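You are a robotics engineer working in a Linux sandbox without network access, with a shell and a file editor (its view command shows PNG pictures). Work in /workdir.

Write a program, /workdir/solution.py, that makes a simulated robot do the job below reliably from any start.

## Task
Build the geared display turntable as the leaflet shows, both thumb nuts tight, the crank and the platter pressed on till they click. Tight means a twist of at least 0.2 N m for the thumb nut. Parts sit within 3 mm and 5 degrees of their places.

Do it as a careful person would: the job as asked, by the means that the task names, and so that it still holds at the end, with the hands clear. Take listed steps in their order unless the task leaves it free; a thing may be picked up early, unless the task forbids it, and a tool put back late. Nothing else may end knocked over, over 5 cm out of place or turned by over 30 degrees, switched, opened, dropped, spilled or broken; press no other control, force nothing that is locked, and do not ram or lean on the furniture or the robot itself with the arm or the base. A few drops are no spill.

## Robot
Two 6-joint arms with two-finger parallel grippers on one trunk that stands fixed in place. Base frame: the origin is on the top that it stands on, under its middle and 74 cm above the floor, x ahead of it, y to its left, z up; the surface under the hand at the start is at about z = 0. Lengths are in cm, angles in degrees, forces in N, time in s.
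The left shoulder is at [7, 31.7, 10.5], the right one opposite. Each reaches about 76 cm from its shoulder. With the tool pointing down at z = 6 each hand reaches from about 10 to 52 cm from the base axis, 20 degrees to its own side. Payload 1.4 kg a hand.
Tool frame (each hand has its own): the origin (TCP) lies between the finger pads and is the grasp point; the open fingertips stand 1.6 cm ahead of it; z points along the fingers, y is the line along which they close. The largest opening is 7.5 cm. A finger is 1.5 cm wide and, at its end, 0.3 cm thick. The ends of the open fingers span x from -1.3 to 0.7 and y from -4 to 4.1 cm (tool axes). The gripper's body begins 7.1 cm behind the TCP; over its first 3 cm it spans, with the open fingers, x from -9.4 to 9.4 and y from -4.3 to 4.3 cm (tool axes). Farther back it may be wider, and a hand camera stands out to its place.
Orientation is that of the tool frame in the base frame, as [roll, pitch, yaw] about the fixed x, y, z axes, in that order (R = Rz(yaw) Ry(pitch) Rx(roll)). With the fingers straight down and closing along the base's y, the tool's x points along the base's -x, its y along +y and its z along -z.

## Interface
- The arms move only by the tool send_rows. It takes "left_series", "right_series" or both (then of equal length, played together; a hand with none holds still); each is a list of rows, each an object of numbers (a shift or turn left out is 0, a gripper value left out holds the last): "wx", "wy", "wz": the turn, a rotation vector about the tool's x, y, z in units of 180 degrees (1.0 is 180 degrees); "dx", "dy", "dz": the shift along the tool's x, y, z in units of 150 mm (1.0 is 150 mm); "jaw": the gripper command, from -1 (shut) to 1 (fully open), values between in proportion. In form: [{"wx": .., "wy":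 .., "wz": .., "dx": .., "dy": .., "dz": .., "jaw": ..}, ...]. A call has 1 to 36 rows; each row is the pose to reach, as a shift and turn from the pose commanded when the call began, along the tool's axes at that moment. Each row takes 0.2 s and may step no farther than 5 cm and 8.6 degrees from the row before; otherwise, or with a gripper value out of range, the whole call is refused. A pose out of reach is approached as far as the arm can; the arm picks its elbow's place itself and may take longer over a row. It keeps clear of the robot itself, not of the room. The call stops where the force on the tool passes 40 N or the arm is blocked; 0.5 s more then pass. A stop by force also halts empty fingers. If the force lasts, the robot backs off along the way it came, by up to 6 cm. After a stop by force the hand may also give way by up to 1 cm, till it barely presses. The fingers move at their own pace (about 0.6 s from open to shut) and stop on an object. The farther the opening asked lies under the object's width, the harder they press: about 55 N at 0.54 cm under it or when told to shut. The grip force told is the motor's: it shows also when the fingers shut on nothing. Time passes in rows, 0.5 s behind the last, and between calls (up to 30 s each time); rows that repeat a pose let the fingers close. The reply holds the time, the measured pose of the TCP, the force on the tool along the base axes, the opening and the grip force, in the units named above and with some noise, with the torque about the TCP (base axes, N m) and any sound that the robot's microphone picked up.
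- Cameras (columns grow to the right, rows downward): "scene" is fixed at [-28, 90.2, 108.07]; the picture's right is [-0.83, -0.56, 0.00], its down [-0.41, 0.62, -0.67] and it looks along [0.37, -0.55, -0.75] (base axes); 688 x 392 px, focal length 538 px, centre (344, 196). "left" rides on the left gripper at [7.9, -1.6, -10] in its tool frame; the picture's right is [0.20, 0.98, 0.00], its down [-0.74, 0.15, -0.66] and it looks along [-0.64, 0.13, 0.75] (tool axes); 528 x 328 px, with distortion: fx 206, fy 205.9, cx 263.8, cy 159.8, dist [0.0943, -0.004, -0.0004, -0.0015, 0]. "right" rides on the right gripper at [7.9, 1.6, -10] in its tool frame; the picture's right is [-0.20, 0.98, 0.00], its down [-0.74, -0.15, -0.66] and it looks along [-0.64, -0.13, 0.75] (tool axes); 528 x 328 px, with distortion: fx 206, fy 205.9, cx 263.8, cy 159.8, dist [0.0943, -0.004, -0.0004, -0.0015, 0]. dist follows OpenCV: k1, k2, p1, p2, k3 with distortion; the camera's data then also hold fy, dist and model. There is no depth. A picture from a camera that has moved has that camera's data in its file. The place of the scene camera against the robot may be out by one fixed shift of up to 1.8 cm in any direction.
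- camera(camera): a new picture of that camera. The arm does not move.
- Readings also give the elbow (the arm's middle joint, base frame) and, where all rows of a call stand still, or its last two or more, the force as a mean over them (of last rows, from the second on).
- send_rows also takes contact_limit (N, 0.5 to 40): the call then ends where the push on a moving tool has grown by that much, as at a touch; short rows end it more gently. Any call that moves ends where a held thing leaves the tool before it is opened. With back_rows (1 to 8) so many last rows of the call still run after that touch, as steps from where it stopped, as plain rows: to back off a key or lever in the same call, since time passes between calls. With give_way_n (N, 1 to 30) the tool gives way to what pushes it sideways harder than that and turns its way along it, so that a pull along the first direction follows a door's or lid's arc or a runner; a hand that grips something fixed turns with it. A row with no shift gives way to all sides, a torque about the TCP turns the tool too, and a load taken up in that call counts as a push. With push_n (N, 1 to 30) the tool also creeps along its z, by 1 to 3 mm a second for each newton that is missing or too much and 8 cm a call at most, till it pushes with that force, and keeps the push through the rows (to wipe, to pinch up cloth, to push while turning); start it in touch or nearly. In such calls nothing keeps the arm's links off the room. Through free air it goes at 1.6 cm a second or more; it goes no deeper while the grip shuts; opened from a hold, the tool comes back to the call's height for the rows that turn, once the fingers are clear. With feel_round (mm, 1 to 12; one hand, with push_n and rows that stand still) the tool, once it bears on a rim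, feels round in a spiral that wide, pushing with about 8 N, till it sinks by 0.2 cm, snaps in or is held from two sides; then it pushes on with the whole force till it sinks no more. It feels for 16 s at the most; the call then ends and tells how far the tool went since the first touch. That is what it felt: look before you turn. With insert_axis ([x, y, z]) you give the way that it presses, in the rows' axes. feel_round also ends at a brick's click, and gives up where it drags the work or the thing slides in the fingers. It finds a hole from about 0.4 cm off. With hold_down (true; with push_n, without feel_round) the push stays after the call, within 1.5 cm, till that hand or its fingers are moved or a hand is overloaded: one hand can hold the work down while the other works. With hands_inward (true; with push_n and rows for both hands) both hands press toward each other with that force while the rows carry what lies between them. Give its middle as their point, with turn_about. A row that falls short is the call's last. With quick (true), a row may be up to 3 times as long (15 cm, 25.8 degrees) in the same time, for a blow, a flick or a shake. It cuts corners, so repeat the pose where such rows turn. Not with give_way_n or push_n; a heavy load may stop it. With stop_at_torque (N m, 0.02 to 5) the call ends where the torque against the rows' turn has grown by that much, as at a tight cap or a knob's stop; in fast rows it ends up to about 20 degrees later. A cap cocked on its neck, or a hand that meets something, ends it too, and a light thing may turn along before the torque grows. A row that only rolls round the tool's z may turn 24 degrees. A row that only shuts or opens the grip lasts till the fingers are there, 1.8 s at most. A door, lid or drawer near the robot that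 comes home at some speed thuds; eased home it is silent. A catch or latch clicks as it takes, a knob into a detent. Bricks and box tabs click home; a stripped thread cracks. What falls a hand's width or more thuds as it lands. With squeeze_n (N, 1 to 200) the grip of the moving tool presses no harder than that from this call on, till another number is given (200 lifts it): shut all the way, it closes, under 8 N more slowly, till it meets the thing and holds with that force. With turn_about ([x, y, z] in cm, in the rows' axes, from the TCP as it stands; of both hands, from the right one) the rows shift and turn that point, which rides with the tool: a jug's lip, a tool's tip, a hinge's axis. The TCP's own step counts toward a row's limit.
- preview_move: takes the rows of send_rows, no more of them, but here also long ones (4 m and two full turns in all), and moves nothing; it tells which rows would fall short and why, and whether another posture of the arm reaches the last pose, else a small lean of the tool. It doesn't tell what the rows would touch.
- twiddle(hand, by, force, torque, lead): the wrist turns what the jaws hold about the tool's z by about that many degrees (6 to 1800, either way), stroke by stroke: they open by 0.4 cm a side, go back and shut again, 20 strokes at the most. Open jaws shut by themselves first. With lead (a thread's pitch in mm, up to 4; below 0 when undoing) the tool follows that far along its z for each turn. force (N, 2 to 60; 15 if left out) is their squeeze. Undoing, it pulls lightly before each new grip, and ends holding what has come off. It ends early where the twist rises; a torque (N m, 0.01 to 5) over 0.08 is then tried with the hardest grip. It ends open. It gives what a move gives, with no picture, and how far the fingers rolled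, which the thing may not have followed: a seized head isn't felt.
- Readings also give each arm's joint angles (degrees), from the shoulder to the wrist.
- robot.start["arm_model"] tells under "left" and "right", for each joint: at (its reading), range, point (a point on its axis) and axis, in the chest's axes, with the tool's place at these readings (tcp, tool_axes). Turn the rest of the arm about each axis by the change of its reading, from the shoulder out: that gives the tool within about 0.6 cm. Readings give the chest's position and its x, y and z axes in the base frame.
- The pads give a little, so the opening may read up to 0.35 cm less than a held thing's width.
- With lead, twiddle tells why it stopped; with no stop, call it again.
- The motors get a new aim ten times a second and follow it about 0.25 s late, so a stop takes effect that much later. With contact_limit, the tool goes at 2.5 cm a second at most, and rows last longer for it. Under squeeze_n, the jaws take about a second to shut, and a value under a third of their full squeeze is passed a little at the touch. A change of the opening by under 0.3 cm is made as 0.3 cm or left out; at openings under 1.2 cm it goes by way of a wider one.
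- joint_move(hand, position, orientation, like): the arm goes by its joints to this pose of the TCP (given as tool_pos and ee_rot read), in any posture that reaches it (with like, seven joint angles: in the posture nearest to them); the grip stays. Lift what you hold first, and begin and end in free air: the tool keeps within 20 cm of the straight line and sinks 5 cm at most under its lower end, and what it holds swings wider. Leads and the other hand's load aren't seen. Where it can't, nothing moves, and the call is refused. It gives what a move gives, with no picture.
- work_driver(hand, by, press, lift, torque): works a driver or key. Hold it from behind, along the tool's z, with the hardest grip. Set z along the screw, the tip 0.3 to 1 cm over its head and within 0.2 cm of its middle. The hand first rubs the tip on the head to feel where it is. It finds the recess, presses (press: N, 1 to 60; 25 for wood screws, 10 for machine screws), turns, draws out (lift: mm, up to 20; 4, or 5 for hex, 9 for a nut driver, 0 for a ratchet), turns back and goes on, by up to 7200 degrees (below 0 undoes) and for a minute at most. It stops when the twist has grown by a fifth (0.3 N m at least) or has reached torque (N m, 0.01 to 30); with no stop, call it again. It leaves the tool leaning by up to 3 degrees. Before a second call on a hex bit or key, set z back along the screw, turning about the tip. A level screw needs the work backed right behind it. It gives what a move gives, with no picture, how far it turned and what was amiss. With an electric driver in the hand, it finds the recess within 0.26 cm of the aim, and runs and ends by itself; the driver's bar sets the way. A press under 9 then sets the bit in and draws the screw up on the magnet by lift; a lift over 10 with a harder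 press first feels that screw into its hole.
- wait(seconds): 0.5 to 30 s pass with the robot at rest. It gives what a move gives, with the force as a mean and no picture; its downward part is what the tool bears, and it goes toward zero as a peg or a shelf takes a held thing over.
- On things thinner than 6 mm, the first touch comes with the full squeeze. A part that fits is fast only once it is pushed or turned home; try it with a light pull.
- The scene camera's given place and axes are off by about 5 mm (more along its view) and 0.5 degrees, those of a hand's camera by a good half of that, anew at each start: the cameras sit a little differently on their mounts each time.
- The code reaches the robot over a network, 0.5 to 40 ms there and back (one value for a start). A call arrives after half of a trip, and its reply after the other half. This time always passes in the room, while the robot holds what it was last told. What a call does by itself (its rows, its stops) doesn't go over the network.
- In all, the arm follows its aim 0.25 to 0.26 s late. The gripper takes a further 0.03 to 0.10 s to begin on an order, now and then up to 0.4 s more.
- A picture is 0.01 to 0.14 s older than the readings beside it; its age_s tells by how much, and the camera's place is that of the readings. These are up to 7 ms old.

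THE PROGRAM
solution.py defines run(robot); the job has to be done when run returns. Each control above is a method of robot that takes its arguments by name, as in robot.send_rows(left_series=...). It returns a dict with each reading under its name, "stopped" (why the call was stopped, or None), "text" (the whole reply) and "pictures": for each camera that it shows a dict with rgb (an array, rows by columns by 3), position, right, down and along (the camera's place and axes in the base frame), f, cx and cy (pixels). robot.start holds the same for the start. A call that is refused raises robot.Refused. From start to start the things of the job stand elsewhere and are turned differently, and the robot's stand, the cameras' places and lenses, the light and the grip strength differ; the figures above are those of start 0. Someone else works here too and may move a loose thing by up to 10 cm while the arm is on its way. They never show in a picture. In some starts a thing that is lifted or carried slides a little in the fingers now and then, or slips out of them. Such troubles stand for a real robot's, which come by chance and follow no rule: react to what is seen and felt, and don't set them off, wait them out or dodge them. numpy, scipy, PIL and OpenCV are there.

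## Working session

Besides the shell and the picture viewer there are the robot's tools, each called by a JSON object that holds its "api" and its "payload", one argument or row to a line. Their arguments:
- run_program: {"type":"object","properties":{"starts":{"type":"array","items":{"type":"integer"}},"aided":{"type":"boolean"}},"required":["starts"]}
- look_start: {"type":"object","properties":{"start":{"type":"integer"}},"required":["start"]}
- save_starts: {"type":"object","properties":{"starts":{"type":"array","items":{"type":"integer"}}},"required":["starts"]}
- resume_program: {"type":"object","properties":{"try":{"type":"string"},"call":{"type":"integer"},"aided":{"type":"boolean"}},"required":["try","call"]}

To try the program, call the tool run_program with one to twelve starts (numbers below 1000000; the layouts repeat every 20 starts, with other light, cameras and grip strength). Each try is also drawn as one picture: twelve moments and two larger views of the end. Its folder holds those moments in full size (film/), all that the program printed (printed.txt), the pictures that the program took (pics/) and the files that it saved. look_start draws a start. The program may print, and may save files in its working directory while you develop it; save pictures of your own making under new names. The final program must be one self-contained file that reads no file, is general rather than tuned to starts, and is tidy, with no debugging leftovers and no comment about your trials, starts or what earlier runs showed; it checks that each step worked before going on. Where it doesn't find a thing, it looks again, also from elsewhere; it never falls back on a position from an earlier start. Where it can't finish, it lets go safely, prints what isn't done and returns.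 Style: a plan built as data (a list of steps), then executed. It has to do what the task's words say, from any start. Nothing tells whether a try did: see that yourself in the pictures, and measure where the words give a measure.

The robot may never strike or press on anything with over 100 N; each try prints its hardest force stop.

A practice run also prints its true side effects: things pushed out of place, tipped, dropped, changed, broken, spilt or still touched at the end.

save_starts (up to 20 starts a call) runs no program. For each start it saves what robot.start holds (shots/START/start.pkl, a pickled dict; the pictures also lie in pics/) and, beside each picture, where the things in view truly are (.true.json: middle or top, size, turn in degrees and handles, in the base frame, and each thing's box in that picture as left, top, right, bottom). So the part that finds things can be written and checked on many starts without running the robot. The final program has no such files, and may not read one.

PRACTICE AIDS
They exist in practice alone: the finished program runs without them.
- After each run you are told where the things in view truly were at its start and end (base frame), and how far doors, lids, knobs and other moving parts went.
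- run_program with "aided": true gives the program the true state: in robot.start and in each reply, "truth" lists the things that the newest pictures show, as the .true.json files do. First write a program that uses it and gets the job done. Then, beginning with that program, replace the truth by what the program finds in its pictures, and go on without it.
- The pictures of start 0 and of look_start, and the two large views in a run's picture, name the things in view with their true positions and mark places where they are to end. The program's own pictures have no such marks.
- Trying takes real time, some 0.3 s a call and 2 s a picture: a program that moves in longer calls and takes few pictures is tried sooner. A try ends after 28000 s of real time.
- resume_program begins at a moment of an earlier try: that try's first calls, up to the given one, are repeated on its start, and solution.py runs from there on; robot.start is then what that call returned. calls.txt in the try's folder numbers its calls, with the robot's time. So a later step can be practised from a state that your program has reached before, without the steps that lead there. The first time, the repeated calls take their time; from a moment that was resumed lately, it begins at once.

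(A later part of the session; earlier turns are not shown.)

```bash
cd /workdir && cat src/i_handling.py
```

```text
# ---------------------------------------------------------------- picking and placing

PAD = np.array([0.1, 0.0, 1.6])     # where a gripped part's axis leaves the fingertips
RISE = 5.5      # from this far above, the hand comes straight down to a grip or a seat
PITCHES = (0, 10, 20, 30, -10, 40)
STEEP_PITCHES = (0, 15, -15, 30, -30, 38, -38, 46, -46, 55, -55, 75, -75, 90, -90)      # for a part that leans or lies
Grip = namedtuple('Grip', 'hand point pitch taking placing')


def grasp_pose(point, T, heading, pitch):
    """The tool's pose with its fingertips at a point of a part that stands at T."""
    R = tipped(T[:3, 2]) @ attitude(heading, pitch)
    return pose(apply(T, point + UP * 0.5 * abs(np.sin(pitch * DEG))) + UP * 0.2 * norm(T[:2, 2]) - R @ PAD, R)


def levelled(T):
    return pose(T[:3, 3], yawed(bearing(T[:3, 0])))


def opening_for(kind):
    return kind.width + 1.4


class Handling(Tracing):
    """Takes parts from the trays and brings them onto their seats."""

    def ease(self, hand, part, tool, clearance, spare=0, rise=RISE):
        """How well the hand can work at this pose and rise from it: 6 at best, -inf if it cannot."""
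        low = hand.joints_for(tool)
        room = 0 if low is None else min(hand.room(low), hand.chain.range[5, 1] - abs(low[5]) - spare)
        over = hand.joints_for(shifted(tool, UP * rise), low) if room > 1 else None
        high = self.above(hand, tool, low) if over is not None and hand.room(over) > 0.5 else None
        if high is None:
            return -np.inf
        fingers, rest = clearance(low, opening_for(part.kind), part.kind.width)
        rest = min(rest, clearance(high, opening_for(part.kind))[1])
        if fingers < 0.05 or rest < 0.4:
            return -np.inf
        return min(fingers, 0.5) * 5 + min(rest, 1.5) + min(room, 12) / 6 - max(0, 4 - room)

    def best_heading(self, hand, part, T, point, pitch, choices, spare=0):
        """The worth of the best of some (heading, cost) for a grip on a part at T, and that heading."""
        clearance, best = self.surroundings(hand, but=part), (-np.inf, 0.0)
        tools = {heading: grasp_pose(point, T, heading, pitch) for heading, _ in choices}
        for cost, heading in sorted((cost + (180 - lean(tools[heading])) / 24, heading) for heading, cost in choices):
            if best[0] > 6 - cost:
                break
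            if lean(tools[heading]) > 118:
                best = max(best, (self.ease(hand, part, tools[heading], clearance, spare) - cost, heading))
        return best

    def round_grip(self, hand, part, start, seat, pitch):
        def around(T):
            outward = bearing(T[:3, 3] - hand.shoulder)
            headings = (outward if lean(T) < 30 else bearing(T[:3, 2])) + np.arange(-180, 180, 15)
            swings = [abs(wrapped(bearing(tipped(T[:3, 2]) @ attitude(heading)[:, 1]) - 90 - outward)) for heading in headings]
            return [(heading, swing / 150) for heading, swing in zip(headings, swings) if swing < 110]

        point = part.kind.grasp
        placing = self.best_heading(hand, part, seat, point, pitch, around(seat), 15 * bool(part.kind.wheels))
        taking = self.best_heading(hand, part, start, point, pitch, around(start)) if np.isfinite(placing[0]) else placing
        return taking[0] + placing[0], Grip(hand, point, pitch, taking[1], placing[1])

    def bridge_grip(self, hand, part, start, seat, pitch):
        """The bridge is gripped across; the fingers may come a little askew and square it as they shut."""
        options = []
        for way, (point, drawback) in itertools.product((0, 180), BRIDGE_GRASPS):
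            placing = self.best_heading(hand, part, seat, point, pitch, [(bearing(seat[:3, 0]) + way, drawback)])
            skews = [(bearing(start[:3, 0]) + way + skew, abs(skew) / 6) for skew in range(-12, 13, 4)]
            taking = self.best_heading(hand, part, start, point, pitch, skews) if np.isfinite(placing[0]) else placing
            options.append((taking[0] + placing[0], Grip(hand, point, pitch, taking[1], placing[1])))
        return max(options, key=lambda option: option[0])

    def plan_grip(self, part, seat=None):
        """The best grip that serves both to take the part and to bring it to a seat, or None; without a seat, just to take it."""
        choose, starts = self.bridge_grip if part.kind is BRIDGE else self.round_grip, [self.upright(part)]
        if part.kind in REVERSIBLE and lean(part.T) > 45:
            starts.append(flipped(part, part.T))
        best = (-np.inf, None, starts[0])
        for pitch in PITCHES if lean(part.T) < 10 else STEEP_PITCHES:
            if best[0] > 10.5 - abs(pitch) / 12:
                break
            for hand, start in itertools.product(self.hands.values(), starts):
                best = max(best, (*choose(hand, part, start, start if seat is None else seat, pitch), start), key=lambda option: option[0])
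        if best[2] is not starts[0]:
            part.put(best[2])
        return best[1]

    def upright(self, part):
        return part.T if lean(part.T) > 2.5 else levelled(part.T)

    def refit_standing(self, hand, part, spread, thorough):
        """Looks at a part that is to be picked; tells whether it is where it was thought to be."""
        view = self.look(hand, part.carrier)
        T, spin = part.T, 2.5 if part.kind.wheels or part.kind is BRIDGE or lean(part.T) > 10 else 0.5
        root = spread_of((spread, spread, 0.12), (2.5, 2.5, spin))
        if part.kind is AXLE and lean(T) < 10:
            root = spread_of((spread / 2, spread / 2, 0.1), (1, 1, spin))
        fit = self.fit_part(part, [view], T, root, thorough)
        if fit.share < 0.5 or fit.found < 14:
            return False
        part.put(hand.T @ hand.mount @ inverse(view.T) @ fit.T)
        return True

    def pick(self, part, grip):
        hand, opening, fallen = grip.hand, opening_for(part.kind), lean(part.T) > 45

        def tool(lift=0.0):
            T = self.upright(part)
            held = grasp_pose(grip.point, T, grip.taking, grip.pitch)
            return shifted(held, (UP if fallen else T[:3, 2]) * lift)

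        above = apply(part.T, part.kind.corners)[:, 2].max() - apply(part.T, grip.point)[2] + 1.2
        self.park(self.other(hand))
        self.go(hand, tool(min(RISE, above + 2.5)), opening=opening + 2)
        if not self.refit_standing(hand, part, 0.4, True):
            raise Trouble('the %s is not where it was' % part.name)
        self.move(hand, self.line(hand, tool(above), 1.0), opening=opening)
        self.refit_standing(hand, part, 0.15, False)
        self.move(hand, self.line(hand, tool(), 0.6))
        self.refit_standing(hand, part, 0.1, False)
        hand.settle(self.line(hand, tool())[-1], TIPS, across=0.06, height=0.08)
        if fallen:
            hand.bear_down(TIPS, 0.5, 2)
        local, up = inverse(hand.T) @ part.T, UP if fallen else part.T[:3, 2]
        hand.send([hand.aim] * 3, opening=0, squeeze_n=200)
        if not hand.holds(part.kind):
            raise Trouble('the fingers missed the %s' % part.name)
        part.carrier, part.grip, part.share = hand, grip, float(fallen)
        part.local = part.grasped = self.between_pads(part, local)
        self.move(hand, self.line(hand, shifted(hand.T, up * 1.8), 0.3), learn=False, rest=0)

    def set_down(self, part):
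        """Leaves the held part, leaning as it does, on a free patch that both hands reach if there is one."""
        hand, points = part.carrier, GROUND.reshape(-1, 3).copy()
        points[:, 2] = self.floor_at(points) + 0.35
        free = (np.min([body.distance(points) for body in self.standing()], 0) > 0.3) & (self.base.beyond(points) > 0)
        free &= (points[:, 0] > 14) & (points[:, 0] < self.leaflet())
        room = cv2.distanceTransform(free.reshape(GROUND.shape[:2]).astype(np.uint8), cv2.DIST_L2, 3) * CELL
        clearance, own = self.surroundings(hand), apply(part.local, part.kind.corners)
        places = GROUND[::3, ::3][room[::3, ::3] > 3]
        for place, swing in itertools.product(sorted(places, key=lambda p: norm((p - (27, 0, 0)) * (2, 1, 0))), (0, 45, -45, 80, -80)):
            T = pose(rotation=yawed(bearing(place - hand.shoulder) + swing + 90 - bearing(hand.T[:3, 1])) @ hand.T[:3, :3])
            corners = apply(T, own)
            T[:3, 3] = np.r_[place[:2] - corners[:, :2].mean(0), self.floor_at(place) - corners[:, 2].min()]
            if sample(room, (apply(T, own)[:, 1::-1] - GROUND[0, 0, 1::-1]) / CELL).min() > 2.2 and \
                    self.ease(hand, part, shifted(T, UP * 0.6), clearance) > 3:
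                self.go(hand, shifted(T, UP * 1.5))
                hand.bear_down(TIPS, 2.5, 3)
                self.open_up(hand, part)
                part.lose()
                self.rise(hand, 3)
                return
        raise Trouble('there is no room to set the %s down' % part.name)

    @staticmethod
    def open_up(hand, part):
        hand.send([hand.slack()] * 2)
        hand.send([hand.aim] * 2, opening=opening_for(part.kind))

    @staticmethod
    def between_pads(part, local):
        """A part's pose in the tool's frame once the pads have centred and squared it."""
        grasp = apply(local, part.grip.point)
        R = turn(np.cross(local[:3, 2], unit(local[:3, 2] * (1, 0, 1)))) @ local[:3, :3]
        if part.kind is BRIDGE:
            R = turn(np.cross(R[:, 0], unit(R[:, 0] * (1, 0, 1)))) @ R
        return pose(grasp * (1, 0, 1) - R @ part.grip.point, R)

    def post(self, watcher, part, target, busy):
        """Takes the free hand to where its camera best complements the working one."""
        worker = self.other(watcher)
        busy = worker.shell(*busy)
        clearance, around = self.surroundings(watcher), self.standing()
        own = target - (worker.T @ worker.mount)[:3, 3]

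        def blur(sight, share=1.0):
            known = 1e-6 * np.eye(3)
            for way, weight in ((own, 2.0), (sight, share)):
                sideways = unit(np.cross(way, UP))
                upward = np.cross(sideways, unit(way))
                known = known + weight / (way @ way) * (np.outer(sideways, sideways) + 0.12 * np.outer(upward, upward))
            return (np.diag(np.linalg.inv(known)) @ (1, 1, 0.1)) ** 0.5

        outward, options = bearing(target - watcher.shoulder), []
        for swing, pitch, distance, across in itertools.product(range(-75, 76, 25), (5, 20, 35, 50), (18, 22, 26, 31, 36), (-0.7, 0, 0.7)):
            T = self.viewpoint(watcher, target, outward + swing, pitch, distance, (across, -0.25))
            if T[2, 3] > 6 and apart(np.c_[apply(T, HAND_BALLS[:, :3]), HAND_BALLS[:, 3]], busy[0]) > 2:
                options.append((blur(target - (T @ watcher.mount)[:3, 3]) * (1 + abs(swing) / 600), T))
        view, chosen, least = self.with_hands(copy.copy(watcher.lens), watcher), None, np.inf
        view.passing = [body for body in view.passing if body.name != part.name]
        for hope, T in sorted(options, key=lambda o: o[0]):
            if hope > least:
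                break
            q = watcher.joints_for(T)
            if q is None or watcher.chain.room(q) < 3 or min(clearance(q, watcher.width)) < 2 or watcher.keeps_off(q, busy) < 0.5:
                continue
            view.T = T @ watcher.mount
            edges = apply(part.T, part.body().outline(view.eye)[0])
            plate = apply(self.base.T, self.base.shapes[0].outline(view.eye)[0])
            share = view.shows(edges[::3]).mean() * view.shows(np.array([target]), around).mean()
            value = blur(target - view.eye, share ** 2 * min(1, view.shows(plate[::5]).mean() / 0.7) ** 2 + 1e-3)
            value *= 1 + sum(np.exp(-(norm(view.eye - used) / 8) ** 2) for used in part.posts)
            if value < least:
                try:
                    way = self.route(watcher, T)
                except Trouble:
                    continue
                if all(watcher.keeps_off(q, busy) > 0 for q in way):
                    chosen, least = way, value
        if chosen:
            back = chosen[-2::-1] + [watcher.q]
            self.move(watcher, chosen)
            watcher.way_back = back
            part.posts.append((watcher.T @ watcher.mount)[:3, 3])

    def stereo(self, hands):
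        views = [view for view in [self.look(hand, self.base) for hand in hands] if view.anchor]
        if not views:
            raise Trouble('the base is not where it was')
        for view in views:
            view.T = self.base.T @ view.relative
            self.with_hands(view, view.hand)
        return views

    @staticmethod
    def doubt_at(view, point, depth):
        """The covariance of where a view places a thing at point; its distance is the least sure."""
        carry, sight = carried(point - view.eye), np.r_[unit(point - view.eye), 0, 0, 0]
        return carry @ view.doubt @ carry.T + depth ** 2 * np.outer(sight, sight)

    def refit_held(self, hand, part, views, sure):
        """Finds where the part is over the base; it lies in the fingers as it did, unless it fits clearly better otherwise."""
        tool = views[-1].T @ inverse(hand.mount) if views[-1].hand is hand else hand.T
        T = tool @ self.between_pads(part, part.grasped)
        axes = np.c_[np.cross(tool[:3, 1], T[:3, 2]), tool[:3, 1], T[:3, 2]]
        lever = T[:3, 3] - apply(tool, (0, 0, 1))
        spin = 0.5 if part.kind is BRIDGE else 2.0
        own = self.doubt_at(views[-1], T[:3, 3], 0.15)
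        both = own + self.doubt_at(views[0], T[:3, 3], 0.3)

        def attempt(slide, pivot, thorough):
            root = spread_of((slide, 0.035, 1.3 * slide), (0.55, pivot, spin), axes, lever)
            return self.fit_part(part, views, T, root, thorough, None if views[0].hand is hand else np.linalg.cholesky(both))

        fit = attempt(0.07, 1.0, False) if sure else attempt(0.2, 1.5, True)
        if fit.share < max(0.6, part.share - 0.08):
            slid = attempt(0.4, 5.0, True)
            if slid.share > fit.share + 0.05:
                fit, sure = slid, False
        if fit.share < 0.4 or fit.found < 14:
            if not sure:
                raise Trouble('the %s is not seen in the fingers' % part.name)
            return
        part.local, part.share = inverse(tool) @ fit.T, fit.share
        part.amends = nudged(fit.T, own @ np.linalg.solve(both, fit.slip)) @ inverse(hand.T @ part.local)
        if not sure:
            part.grasped = part.local

    def meshed(self, part, T):
        """T turned the least that lets the part's teeth pass between those of its neighbour."""
        for other in self.parts:
            if other.fitted and other.kind is DOUBLE_GEAR and part.kind.wheels:
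                own = part.kind.wheels[0]
                mate = next(w for w in other.kind.wheels if w.pitch != own.pitch)
                toward = bearing(other.T[:3, 3] - T[:3, 3]) * DEG
                places = [(angle - bearing(U[:3, 0]) * DEG - w.first) / w.pitch
                          for angle, U, w in ((toward, T, own), (toward + np.pi, other.T, mate))]
                return T @ pose(rotation=turn(UP * wrapped(sum(places) - 0.5, 1.0) * own.pitch))
        return T

    def refit_fitted(self, part, views):
        """Finds how a part on the base leans and is turned just now."""
        play = 0.3 if part.kind in (BRIDGE, SPACER, NUT) else 1.3
        root = spread_of((0.03, 0.03, 0.05), (play, play, 0.2 if part.kind is BRIDGE else 2))
        fit = self.fit_part(part, views, part.T, root, thorough=False)
        if fit.share > 0.55 and fit.found > 14:
            part.put(fit.T)

    def lined_up(self, part, spot):
        """Where the held part should be for its origin to lie at a spot of the base."""
        T, goal = part.T, self.base.T @ pose(spot)
        if part.kind is BRIDGE:
            return goal
        return self.meshed(part, pose(goal[:3, 3], turn(np.cross(T[:3, 2], UP)) @ T[:3, :3]))

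    def joints_to(self, part, spot):
        hand = part.carrier
        goal = hand.joints_for(self.lined_up(part, spot) @ inverse(part.T) @ hand.T, hand.q)
        if goal is None:
            raise Trouble('the %s cannot be brought to its place' % part.name)
        return goal

    def hover(self, part, spot, hole, height, across):
        """Brings the part to that height on the arc that leads through spot; tells whether it was there already."""
        hand, point = part.carrier, apply(part.local, hole)
        goal = self.joints_to(part, spot)
        goal[SHOULDER] += height / hand.chain.jacobian(goal, point)[1][2, SHOULDER]
        way, before = gap(hand.tool(goal), hand.T), hand.q
        if norm(way[:3]) > 0.4 or norm(way[3:]) > 2 * DEG:
            self.move(hand, self.line(hand, hand.tool(goal), 0.5))
        hand.settle(goal, point, across, spin=0.3 if part.kind is BRIDGE else 0.8 if part.kind.wheels else 4.0)
        return before is hand.q

    def watch(self, part, sure=True):
        """Looks at the held part over the base with both cameras."""
        if not part.carrier.holds(part.kind):
            raise Trouble('the %s has left the fingers' % part.name)
        views = self.stereo([self.other(part.carrier), part.carrier])
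        self.refit_held(part.carrier, part, views, sure)
        return views

    def sink(self, part, spot, force):
        """Lowers the held part along its pin to a spot; tells whether it got there."""
        hand = part.carrier
        if part.T[2, 3] - spot[2] > 0.4:
            goal = hand.tool(self.joints_to(part, spot + UP * 0.2))
            self.move(hand, self.line(hand, goal, 0.2), learn=False)
        return hand.bear_down(TIPS, part.T[2, 3] - spot[2], force)

    def plan_strokes(self, part, last):
        """The hand, pitch and falling headings of the longest clear stroke about a nut."""
        best = (-np.inf,)
        for hand, pitch in itertools.product((last, self.other(last)), (10, 20, 30)):
            cost = 40 * (hand is not last) + pitch
            if best[0] >= 180 - cost:
                continue
            clearance, T = self.surroundings(hand, but=part), levelled(part.T)
            headings = bearing(T[:3, 3] - hand.shoulder) + np.arange(114, -115, -6)
            eases = [self.ease(hand, part, grasp_pose(NUT.grasp, T, heading, pitch), clearance, rise=3) for heading in headings]
            for count in range(31, 7, -1):
                spans = np.lib.stride_tricks.sliding_window_view(eases, count).min(1)
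                if spans.max() > 3.5:
                    first = (spans - 0.01 * abs(np.arange(len(spans)) - len(spans) // 2)).argmax()
                    best = max(best, (6 * (count - 1) - cost, hand, pitch, headings[first:first + count]), key=lambda b: b[0])
                    break
        if len(best) == 1:
            raise Trouble('no hand can turn the %s' % part.name)
        return best[1:]
```

```bash
cd /workdir && cat src/j_plan.py; cat dev.py exp2.py t35.py
```

```text
# ---------------------------------------------------------------- the job

# An entry tells where along a part and how high a hole meets its pin, how deep it must sink, and the pin if that is loose.
Entry = namedtuple('Entry', 'x height depth pin')
Step = namedtuple('Step', 'name kind x seat entries seating')

TIGHT = 0.38        # N m as read, which leaves room for the wrist's friction above the 0.2 that is asked
ATTEMPTS = 6
SETBACKS = (Trouble, np.linalg.LinAlgError)
THREAD_TURNS = 6    # from the start of the thread to the nut's seat

PLAN = [
    Step('red axle', AXLE, RED_X, PLATE_TOP, [Entry(0, BUSH_TOP, 0.35, None)], 'lower'),
    Step('yellow axle', AXLE, YELLOW_X, PLATE_TOP, [Entry(0, BUSH_TOP, 0.35, None)], 'lower'),
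    Step('blue axle', AXLE, BLUE_X, PLATE_TOP, [Entry(0, BUSH_TOP, 0.35, None)], 'lower'),
    Step('yellow gear', DOUBLE_GEAR, YELLOW_X, BUSH_TOP, [Entry(0, AXLE_TOP, 0.35, 'yellow axle')], 'lower'),
    Step('red gear', SMALL_GEAR, RED_X, BUSH_TOP, [Entry(0, AXLE_TOP, 0.35, 'red axle')], 'lower'),
    Step('blue gear', TALL_GEAR, BLUE_X, BUSH_TOP, [Entry(0, AXLE_TOP, 0.35, 'blue axle')], 'lower'),
    Step('first spacer', SPACER, -STUD_X, FOOT_TOP, [Entry(0, STUD_TOP, 0.35, None)], 'lower'),
    Step('second spacer', SPACER, STUD_X, FOOT_TOP, [Entry(0, STUD_TOP, 0.35, None)], 'lower'),
    Step('bridge', BRIDGE, 0, BRIDGE_SEAT, [Entry(BLUE_X, BLUE_TOP, 0.35, 'blue gear'), Entry(RED_X, RED_TOP, 0.15, 'red gear'),
                                            Entry(0, STUD_TOP, 0.15, None)], 'lower'),
    Step('first thumb nut', NUT, -STUD_X, NUT_SEAT, [Entry(0, STUD_TOP, 0.15, None)], 'start_thread'),
    Step('second thumb nut', NUT, STUD_X, NUT_SEAT, [Entry(0, STUD_TOP, 0.15, None)], 'start_thread'),
    Step('crank', CRANK, RED_X, 5.2, [Entry(0, RED_TOP, 0.3, 'red gear')], 'press'),
    Step('platter', PLATTER, BLUE_X, 6.4, [Entry(0, BLUE_TOP, 0.3, 'blue gear')], 'press'),
]


def seat_of(step):
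    return pose((step.x, 0, step.seat))


class Job(Handling):
    """Carries out the steps of the plan."""

    def __init__(self, robot, plan):
        super().__init__(robot)
        self.parts = [Part(step.name, step.kind) for step in plan]

    def part(self, name):
        return next(part for part in self.parts if part.name == name)

    def spot(self, step, entry):
        """Where on the base the part's origin is as a hole meets its pin."""
        spot = np.array([step.x, 0, entry.height])
        if entry.pin:
            pin = self.part(entry.pin)
            leaning = apply(pin.local, UP * pin.kind.height)[:2] - (step.x + entry.x, 0)
            spot[:2] += 0.7 * np.clip(leaning, -0.25, 0.25)
        return spot

    def fetch(self, step, part):
        """Picks the part up; where no grip serves for its seat too, it is first moved to a handier place."""
        grip = self.plan_grip(part, self.base.T @ seat_of(step))
        if not grip:
            grip = self.plan_grip(part)
            if grip:
                self.pick(part, grip)
                self.set_down(part)
                self.search(part, seat_of(step))
                grip = self.plan_grip(part, self.base.T @ seat_of(step))
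        if not grip:
            raise Trouble('no grip serves for the %s' % part.name)
        self.pick(part, grip)

    def approach(self, step, part):
        """Brings the part over its place, with the free hand's camera on it."""
        hand, grip, first = part.carrier, part.grip, step.entries[0]

        def low():
            return grasp_pose(grip.point, self.base.T @ seat_of(step), grip.placing, grip.pitch)

        self.go(hand, hand.tool(self.above(hand, low(), insist=True)))
        self.locate(hand, self.base)
        self.go(hand, shifted(low(), UP * min(RISE, first.height + 2 - step.seat)))
        busy = [hand.q, self.line(hand, low())[-1], self.above(hand, low(), hand.q, insist=True)]
        for _ in range(3):
            self.withdraw()
            self.post(self.other(hand), part, apply(self.base.T, (step.x + first.x, 0, first.height)), busy)
            if len(self.watch(part, sure=False)) == 2:
                break
        self.hover(part, self.spot(step, first), (first.x, 0, 0), 0.9, 0.08)

    def enter(self, step, part, entry):
        """Gets one of the part's holes onto its pin; after a miss it tries nearer and farther, where the cameras are least sure."""
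        hand, hole = part.carrier, (entry.x, 0, 0)
        sight = unit((part.T - hand.T @ hand.mount)[:3, 3] * (1, 1, 0)) @ self.base.T[:3, :3]
        for offset in (0, 0.15, -0.15, 0):
            for across in (0.03, 0.04, 0.05, 0.07):
                views = self.watch(part)
                if entry.pin and across == 0.03:
                    self.refit_fitted(self.part(entry.pin), views)
                if self.hover(part, self.spot(step, entry) + sight * offset, hole, 0.3, across):
                    break
            hand.bear_down(apply(part.local, hole), apply(part.T, hole)[2] - entry.height + entry.depth + 0.25, 5)
            self.watch(part)
            if apply(part.T, hole)[2] < entry.height - entry.depth:
                return
            self.rise(hand, entry.height + 0.5 - min(entry.height, apply(part.T, hole)[2]), learn=False)
        raise Trouble('the %s does not go on' % part.name)

    def lower(self, step, part):
        """Lets the part down onto its seat; a gear that lands on its neighbour's teeth is turned a little."""
        hand, seat = part.carrier, np.array([step.x, 0, step.seat])
        for twist in (0, 5, -10, 15, -20):
            if twist and part.kind.wheels:
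                self.move(hand, [hand.joints_for(spun(hand.T, part.T[:3, 3], twist), hand.q)], learn=False)
                hand.bear_down(TIPS, part.T[2, 3] - step.seat, 4)
            else:
                self.sink(part, seat + UP * 0.05, 5 + abs(twist) / 4)
            self.watch(part)
            if part.T[2, 3] < step.seat + 0.45:
                return
        raise Trouble('the %s does not go down' % part.name)

    def start_thread(self, step, part):
        part.carrier.bear_down(TIPS, 0.3, 3)
        self.watch(part)

    def press(self, step, part):
        """Presses the part down its shaft until it clicks."""
        hand, clicks = part.carrier, self.link.clicks
        self.withdraw()
        for force in (30, 36):
            hand.bear_down(part.local[:3, 3], 4.0, force, lambda: self.link.clicks > clicks)
            hand.send([(hand.aim + hand.slack()) / 2] + [hand.slack()] * 2)
            if self.link.clicks > clicks:
                part.amends = shifted(np.eye(4), UP * (step.seat - (hand.T @ part.local)[2, 3]))
                return
        raise Trouble('the %s did not click' % part.name)

    def let_go(self, step, part):
        """Leaves the part on the base and looks at how it and the gears stand."""
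        hand, T = part.carrier, part.T
        self.open_up(hand, part)
        part.put(T, self.base)
        self.rise(hand, 3)
        views = self.stereo([self.other(hand), hand])
        fit = self.fit_part(part, views, part.T, spread_of((0.1, 0.1, 0.3), (2, 2, 0.5)))
        part.put(fit.T)
        part.fitted = step.seating == 'press' or fit.share > 0.38 and self.seated(step, part)
        if not part.fitted:
            raise Trouble('the %s is not seen on its seat' % part.name)
        for other in self.parts:
            if other.fitted and other.kind.wheels and other is not part:
                self.refit_fitted(other, views)

    def screw(self, step, part):
        """Runs a nut down stroke by stroke, in a grip that slips before it strains the thread, and tightens it."""
        part.put(self.base.T @ seat_of(step))
        hand, pitch, headings = self.plan_strokes(part, part.grip.hand)

        def stroke(count):
            path = [None]
            for heading in headings[:count]:
                path.append(hand.joints_for(grasp_pose(NUT.grasp, part.T, heading, pitch), path[-1]))
                if path[-1] is None:
                    raise Trouble('the %s is out of reach' % part.name)
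            return path[1:]

        self.park(self.other(hand))
        self.go(hand, shifted(hand.tool(stroke(1)[0]), UP * 2), opening=opening_for(NUT))
        self.locate(hand, self.base)
        self.move(hand, self.line(hand, hand.tool(stroke(1)[0]), 0.5))
        snug, most = part.turns > 0, part.turns + THREAD_TURNS + 3
        while part.turns < most:
            snug = snug or part.turns > THREAD_TURNS - 0.6
            self.look(hand, self.base)
            path = stroke(11 if snug else len(headings))
            hand.settle(path[0], PAD, 0.12, 0.15)
            if snug and self.tighten(hand):
                break
            hand.send([hand.aim] * 6, opening=0, squeeze_n=22)
            if not hand.holds(NUT):
                part.lose()
                raise Trouble('the %s is not on its stud' % part.name)
            part.turns += (headings[0] - headings[len(path) - 1]) / 360
            self.move(hand, path[1:], learn=False, extra=np.array([hand.push_aim(-2 * UP, PAD, q=q) for q in path[1:]]))
            snug = hand['ft_torque'][2] > 0.13
            hand.send([hand.slack()] * 3, opening=opening_for(NUT))
            self.move(hand, path[::-1])
        else:
            raise Trouble('the %s does not get tight' % part.name)
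        self.rise(hand, 3)
        if part.turns < THREAD_TURNS - 2.5:
            raise Trouble('the %s is stuck above its seat' % part.name)

    def tighten(self, hand):
        """Twists the nut between the fingers with a bounded torque; tells whether it held against that."""
        hand.send([hand.aim] * 4, opening=0, squeeze_n=200)
        start, twists = hand.q, [0, 0]
        while len(twists) < 16 and min(twists[-2:]) < TIGHT and (len(twists) < 5 or max(twists) > TIGHT / 2):
            goal = hand.joints_for(spun(hand.T, apply(hand.T, PAD), -1.0), hand.q)
            self.move(hand, [goal], learn=False, rest=3, extra=hand.push_aim((0, 0, 0), PAD, (0, 0, -TIGHT - 0.05)))
            twists.append(hand['ft_torque'][2])
        hand.send([hand.slack()] * 3)
        hand.send([hand.aim] * 3, opening=opening_for(NUT))
        if min(twists[-2:]) < TIGHT:
            self.move(hand, [start])
        return min(twists[-2:]) >= TIGHT

    def mount(self, step, part):
        self.approach(step, part)
        for entry in step.entries:
            self.enter(step, part, entry)
        getattr(self, step.seating)(step, part)
        self.let_go(step, part)

    def seated(self, step, part):
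        """Whether the part stands on its pin as far down as it goes by itself."""
        T, top = inverse(self.base.T) @ part.T, STUD_TOP + 0.3 if part.kind is NUT else step.seat + 0.6
        return norm(T[:2, 3] - (step.x, 0)) < 0.6 and T[2, 3] < top and lean(T) < 12

    def back_off(self, part):
        """After trouble: takes the hands off the work; a part that is neither fitted nor held counts as lost."""
        with contextlib.suppress(*SETBACKS):
            self.withdraw()
        for hand in self.hands.values():
            with contextlib.suppress(*SETBACKS):
                hand.send([hand.slack()] * 2)
                if hand is part.carrier and not hand.holds(part.kind):
                    part.lose()
                if hand is not part.carrier:
                    hand.send([hand.aim] * 2, opening=max(hand.width, opening_for(part.kind)))
                self.move(hand, self.lift_off(hand))
        if not part.fitted and isinstance(part.carrier, Fixture):
            part.lose()

    def take_stock(self, step, part, attempt):
        """Finds again what has gone out of sight; a grip that has failed repeatedly is given up."""
        held = isinstance(part.carrier, Hand)
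        if not self.base.in_sight:
            self.study(self.other(part.carrier) if held else self.hands[part.kind.side], self.base.T[:3, 3])
        if held and attempt == 3 and part.kind is not AXLE:
            self.set_down(part)
        if part.carrier is None:
            self.search(part, seat_of(step))
            part.fitted = step.seating != 'press' and self.seated(step, part)

    def carry_out(self, step):
        """Does one step and tells whether it worked; after trouble it puts things right and tries again."""
        part = self.part(step.name)
        for attempt in range(ATTEMPTS):
            try:
                self.take_stock(step, part, attempt)
                if not part.fitted:
                    if not isinstance(part.carrier, Hand):
                        self.fetch(step, part)
                    self.mount(step, part)
                if part.kind is NUT:
                    self.screw(step, part)
                return True
            except SETBACKS as trouble:
                print('%s: %s' % (step.name, trouble))
                self.back_off(part)
        return False

    def get_bearings(self):
        """Surveys the table, if need be again from other viewpoints; tells whether that worked."""
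        for nearer in (0, 4, -4):
            try:
                self.survey(nearer)
                return True
            except SETBACKS as trouble:
                print('survey: %s' % trouble)
        return False

    def stand_down(self):
        """Sets down what is still held and takes the hands clear."""
        for part in self.parts:
            if isinstance(part.carrier, Hand):
                with contextlib.suppress(*SETBACKS):
                    self.set_down(part)
        for hand in self.hands.values():
            with contextlib.suppress(*SETBACKS):
                self.park(hand)


def run(robot):
    job, to_do = Job(robot, PLAN), list(PLAN)
    if job.get_bearings():
        while to_do and job.carry_out(to_do[0]):
            to_do.pop(0)
    job.stand_down()
    print('Not done: %s.' % ', '.join(step.name for step in to_do) if to_do else 'The turntable is built.')
import pickle, os, time
class Recorder:
    """Wraps the robot: keeps every reply, and lets the program note things."""
    def __init__(s,robot): s.__dict__.update(r=robot,start=robot.start,Refused=robot.Refused,n=0,truth=[],f=open('calls.pkl','wb')); pickle.dump(robot.start,s.f); note(s,robot.start)
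    def __getattr__(s,name):
        fn=getattr(s.r,name)
        def call(**kw):
            r=fn(**kw); s.n+=1; pickle.dump((name,kw,r),s.f); s.f.flush(); note(s,r); return r
        return call
def read(run):
    f=open(f'/workdir/runs/{run}/calls.pkl','rb'); out=[]
    while True:
        try: out.append(pickle.load(f))
        except (EOFError,pickle.UnpicklingError): return out[0],out[1:]
class Done(BaseException): pass
class Replay:
    class Refused(Exception): pass
    def __init__(s,run,n=0): s.start,s.calls=read(run); s.n=n; s.truth=[]; note(s,s.start)
    def __getattr__(s,name):
        def call(**kw):
            if s.n>=len(s.calls): raise Done()
            nm,k,r=s.calls[s.n]
            if nm!=name: raise Done(f'call {s.n}: {nm} recorded, {name} asked')
            s.n+=1; note(s,r); return r
        return call
import numpy as np
np.set_printoptions(precision=2, suppress=True, linewidth=200)
NAMES={'base':'turntable base','crank':'hand crank'}
def truths(W):
    R=W.link.robot; return R.truth
def terr(W,name,T,mid):
    import core
    c=core.apply(T,mid); L=[t for t in W.link.robot.truth if t['name']==NAMES.get(name,name)]
    if not L: return None
    t=min(L,key=lambda t:np.linalg.norm(c-t['centre']))
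    return np.r_[c-t['centre'],core.wrapped(core.bearing(T[:3,0])-t['yaw']),core.lean(T),t['tilt']]
def note(R,r):
    new=r.get('truth') or []
    R.truth=[t for t in getattr(R,'truth',[]) if not any(n['name']==t['name'] and (np.linalg.norm(np.subtract(n['centre'],t['centre']))<1.2 or t['name'] not in('axle','spacer','thumb nut')) for n in new)]+new
def _names():
    import core
    named={id(v):('core',k) for k,v in vars(core).items() if isinstance(v,(core.Kind,core.Body)) or k in('BASE','GEAR_TRAY','PLATTER_TRAY')}
    return named
def save(W,path):
    named=_names(); robot=W.link.robot
    class P(pickle.Pickler):
        def persistent_id(s,o): return ('robot',) if o is robot else named.get(id(o))
    with open(path,'wb') as f: P(f).dump((W,robot.n,robot.truth))
def restore(path,robot):
    import core
    core.Fit.__new__.__defaults__=(None,)
    class U(pickle.Unpickler):
        def persistent_load(s,k): return robot if k[0]=='robot' else getattr(core,k[1])
    W,n,truth=U(open(path,'rb')).load(); robot.truth=truth; robot.base_n=n
    for p in W.parts:
        for k,v in vars(core.Part('',None)).items(): vars(p).setdefault(k,v)
    return W
def berr(W,part,T=None):
    """error of a part against the base, by the truth"""
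    import core
    R=W.link.robot; b=[t for t in R.truth if t['name']=='turntable base'][0]; B=core.pose((*b['centre'][:2],0),core.yawed(b['yaw']))
    return terr(W,part.kind.name,B@core.inverse(W.base.T)@(part.T if T is None else T),(0,0,part.kind.height/2))
def f(x): return np.round(x,2).tolist()
class Log:
    """the long log goes to log.txt, the short one is printed"""
    def __init__(s,quiet=False): s.f=open(os.devnull if quiet else 'log.txt','w')
    def __call__(s,*a): print(*a,file=s.f); s.f.flush()
def trace(R,log):
    """logs what the program believes beside the truth"""
    import core
    def wrap(cls,name,after,before=None):
        fn=getattr(cls,name); fn=getattr(fn,'orig',fn)
        def w(s,*a,**k):
            n=R.n
            try: r=fn(s,*a,**k)
            except core.Trouble as t: log(' ',name,n,R.n,'TROUBLE',t); raise
            after(s,n,r,*a,**k); return r
        w.orig=fn; setattr(cls,name,w)
    def err(s,part):
        try: e=berr(s,part); return f(e[:3]@s.base.T[:3,:3]),'tilt',e[5]
        except Exception: return (None,)
    def held(s,n,r,hand,part,views,sure):
        U=core.inverse(s.base.T)@part.T
        log('   held',R.n,len(views),f'{part.share:.2f}',f(U[:3,3]),f(core.lean(U)),'err',*err(s,part),f(part.local[:3,3]),'*' if part.grasped is part.local else '')
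    wrap(core.Handling,'refit_held',held)
    def standing(s,n,r,hand,part,*a):
        try: e=f(terr(s,part.kind.name,part.T,(0,0,part.kind.height/2))[:3])
        except Exception: e=None
        log('   stands',R.n,r,f(part.T[:3,3]),f(core.lean(part.T)),'err',e)
    wrap(core.Handling,'refit_standing',standing)
    wrap(core.Handling,'plan_grip',lambda s,n,r,*a,**k:log('  grip',len(a),r and (r.hand.side,f(r.point),r.pitch,f(r.taking),f(r.placing))))
    def found(s,n,r,part,*a):
        try: e=f(terr(s,part.kind.name,part.T,(0,0,part.kind.height/2)))
        except Exception: e=None
        log('  search',n,R.n,f(part.T[:3,3]),f(core.lean(part.T)),'err',e)
    wrap(core.Tracing,'search',found)
    wrap(core.Tracing,'study',lambda s,n,r,hand,target,*a:log('   study',n,R.n,f(target),[bool(v.anchor) for v in r]))
    wrap(core.Handling,'set_down',lambda s,n,r,part:log('  set_down',n,R.n,f(part.T[:3,3])))
    wrap(core.Handling,'pick',lambda s,n,r,part,grip:log('  pick',n,R.n,grip.hand.width))
    wrap(core.Handling,'post',lambda s,n,r,w,*a:log('  post',R.n,bool(w.way_back),f(w.T[:3,3])))
    wrap(core.Handling,'plan_strokes',lambda s,n,r,*a:log('  strokes',r[0].side,r[1],f(r[2][[0,-1]])))
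    for name in ('enter','lower','start_thread','press','let_go','screw'):
        wrap(core.Job,name,lambda s,n,r,step,part,*a,name=name:log(' ',name,n,R.n,f((core.inverse(s.base.T)@part.T)[:3,3]),f(core.lean(part.T)),'err',*err(s,part)))
    wrap(core.Job,'tighten',lambda s,n,r,*a:log('  tighten',n,R.n,r))
def main(R,FROM=None,steps=13):
    import core,traceback
    t0=time.time(); log=Log(isinstance(R,Replay)); trace(R,log); first=0
    if not isinstance(R,Replay): open('core_used.py','w').write(open(core.__file__).read())
    try:
        if FROM: W=restore(f'/workdir/runs/{FROM[0]}/state{FROM[1]}.pkl',R); first=FROM[1]
        else: W=core.Job(R,core.PLAN); assert W.get_bearings(); log('surveyed',R.n,[p.name for p in W.parts if p.carrier is None])
        for k in range(first,steps):
            save(W,f'state{k}.pkl'); log('STEP',k,core.PLAN[k].name,R.n,round(time.time()-t0),round(time.process_time()))
            if not W.carry_out(core.PLAN[k]): print('GAVE UP',k); break
        W.stand_down()
        print('END',R.n,round(time.time()-t0),round(time.process_time()))
    except Exception as e:
        log(traceback.format_exc()); print('FAILED at',R.n,repr(e))
def at(run,k):
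    """the job as it stood at step k of a run, on a replay of that run"""
    R=Replay(run); W=restore(f'/workdir/runs/{run}/state{k}.pkl',R); R.n=R.base_n; return W,R
import dev,core,numpy as np
from core import *
def main(R,axles=1,others=2,**kw):
    rng=np.random.default_rng(int(abs(R.start['left_tool_pos'][0]*1e3+R.start['right_joint angles'][1]*1e4)))
    drops={PLAN[k].name for k in list(rng.choice(3,axles,replace=False))+list(rng.choice(np.arange(3,13),others,replace=False))}
    orig=Job.approach
    def approach(W,step,part):
        if step.name in drops:
            drops.discard(step.name); hand,grip=part.carrier,part.grip
            way=W.route(hand,raised(grasp_pose(grip.point,W.base.T@seat_of(step),grip.placing,grip.pitch)))
            cut=int(rng.integers(1,min(len(way)-2,8))) if rng.random()<.8 else int(rng.integers(1,len(way)-2))
            hand.follow(way[:cut+1],rest=0); hand.follow(way[cut+1:cut+3],opening=part.kind.width+2.5); hand.send([hand.aim]*3,opening=0); hand.halted()
            raise Trouble('forced drop at %s'%dev.f(hand.T[:3,3]))
        return orig(W,step,part)
    Job.approach=approach
    dev.main(R,**kw)
import dev,sys,numpy as np
run=sys.argv[1]; a,b=map(int,sys.argv[2:4]); start,calls=dev.read(run)
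for n in range(a,min(b,len(calls))+1):
    nm,kw,r=calls[n-1]
    side='left' if 'left_series' in kw else 'right' if 'right_series' in kw else kw.get('camera') or kw.get('hand')
    rows=kw.get(side+'_series',[])
    print(n,nm,side,len(rows),{k:v for k,v in kw.items() if 'series' not in k and k!='camera'},r.get(side+'_tool_pos'),r.get(side+'_ee_rot'),r.get(side+'_force'),r.get(side+'_grip_width'),r.get('stopped'),r.get('heard') or '')
```

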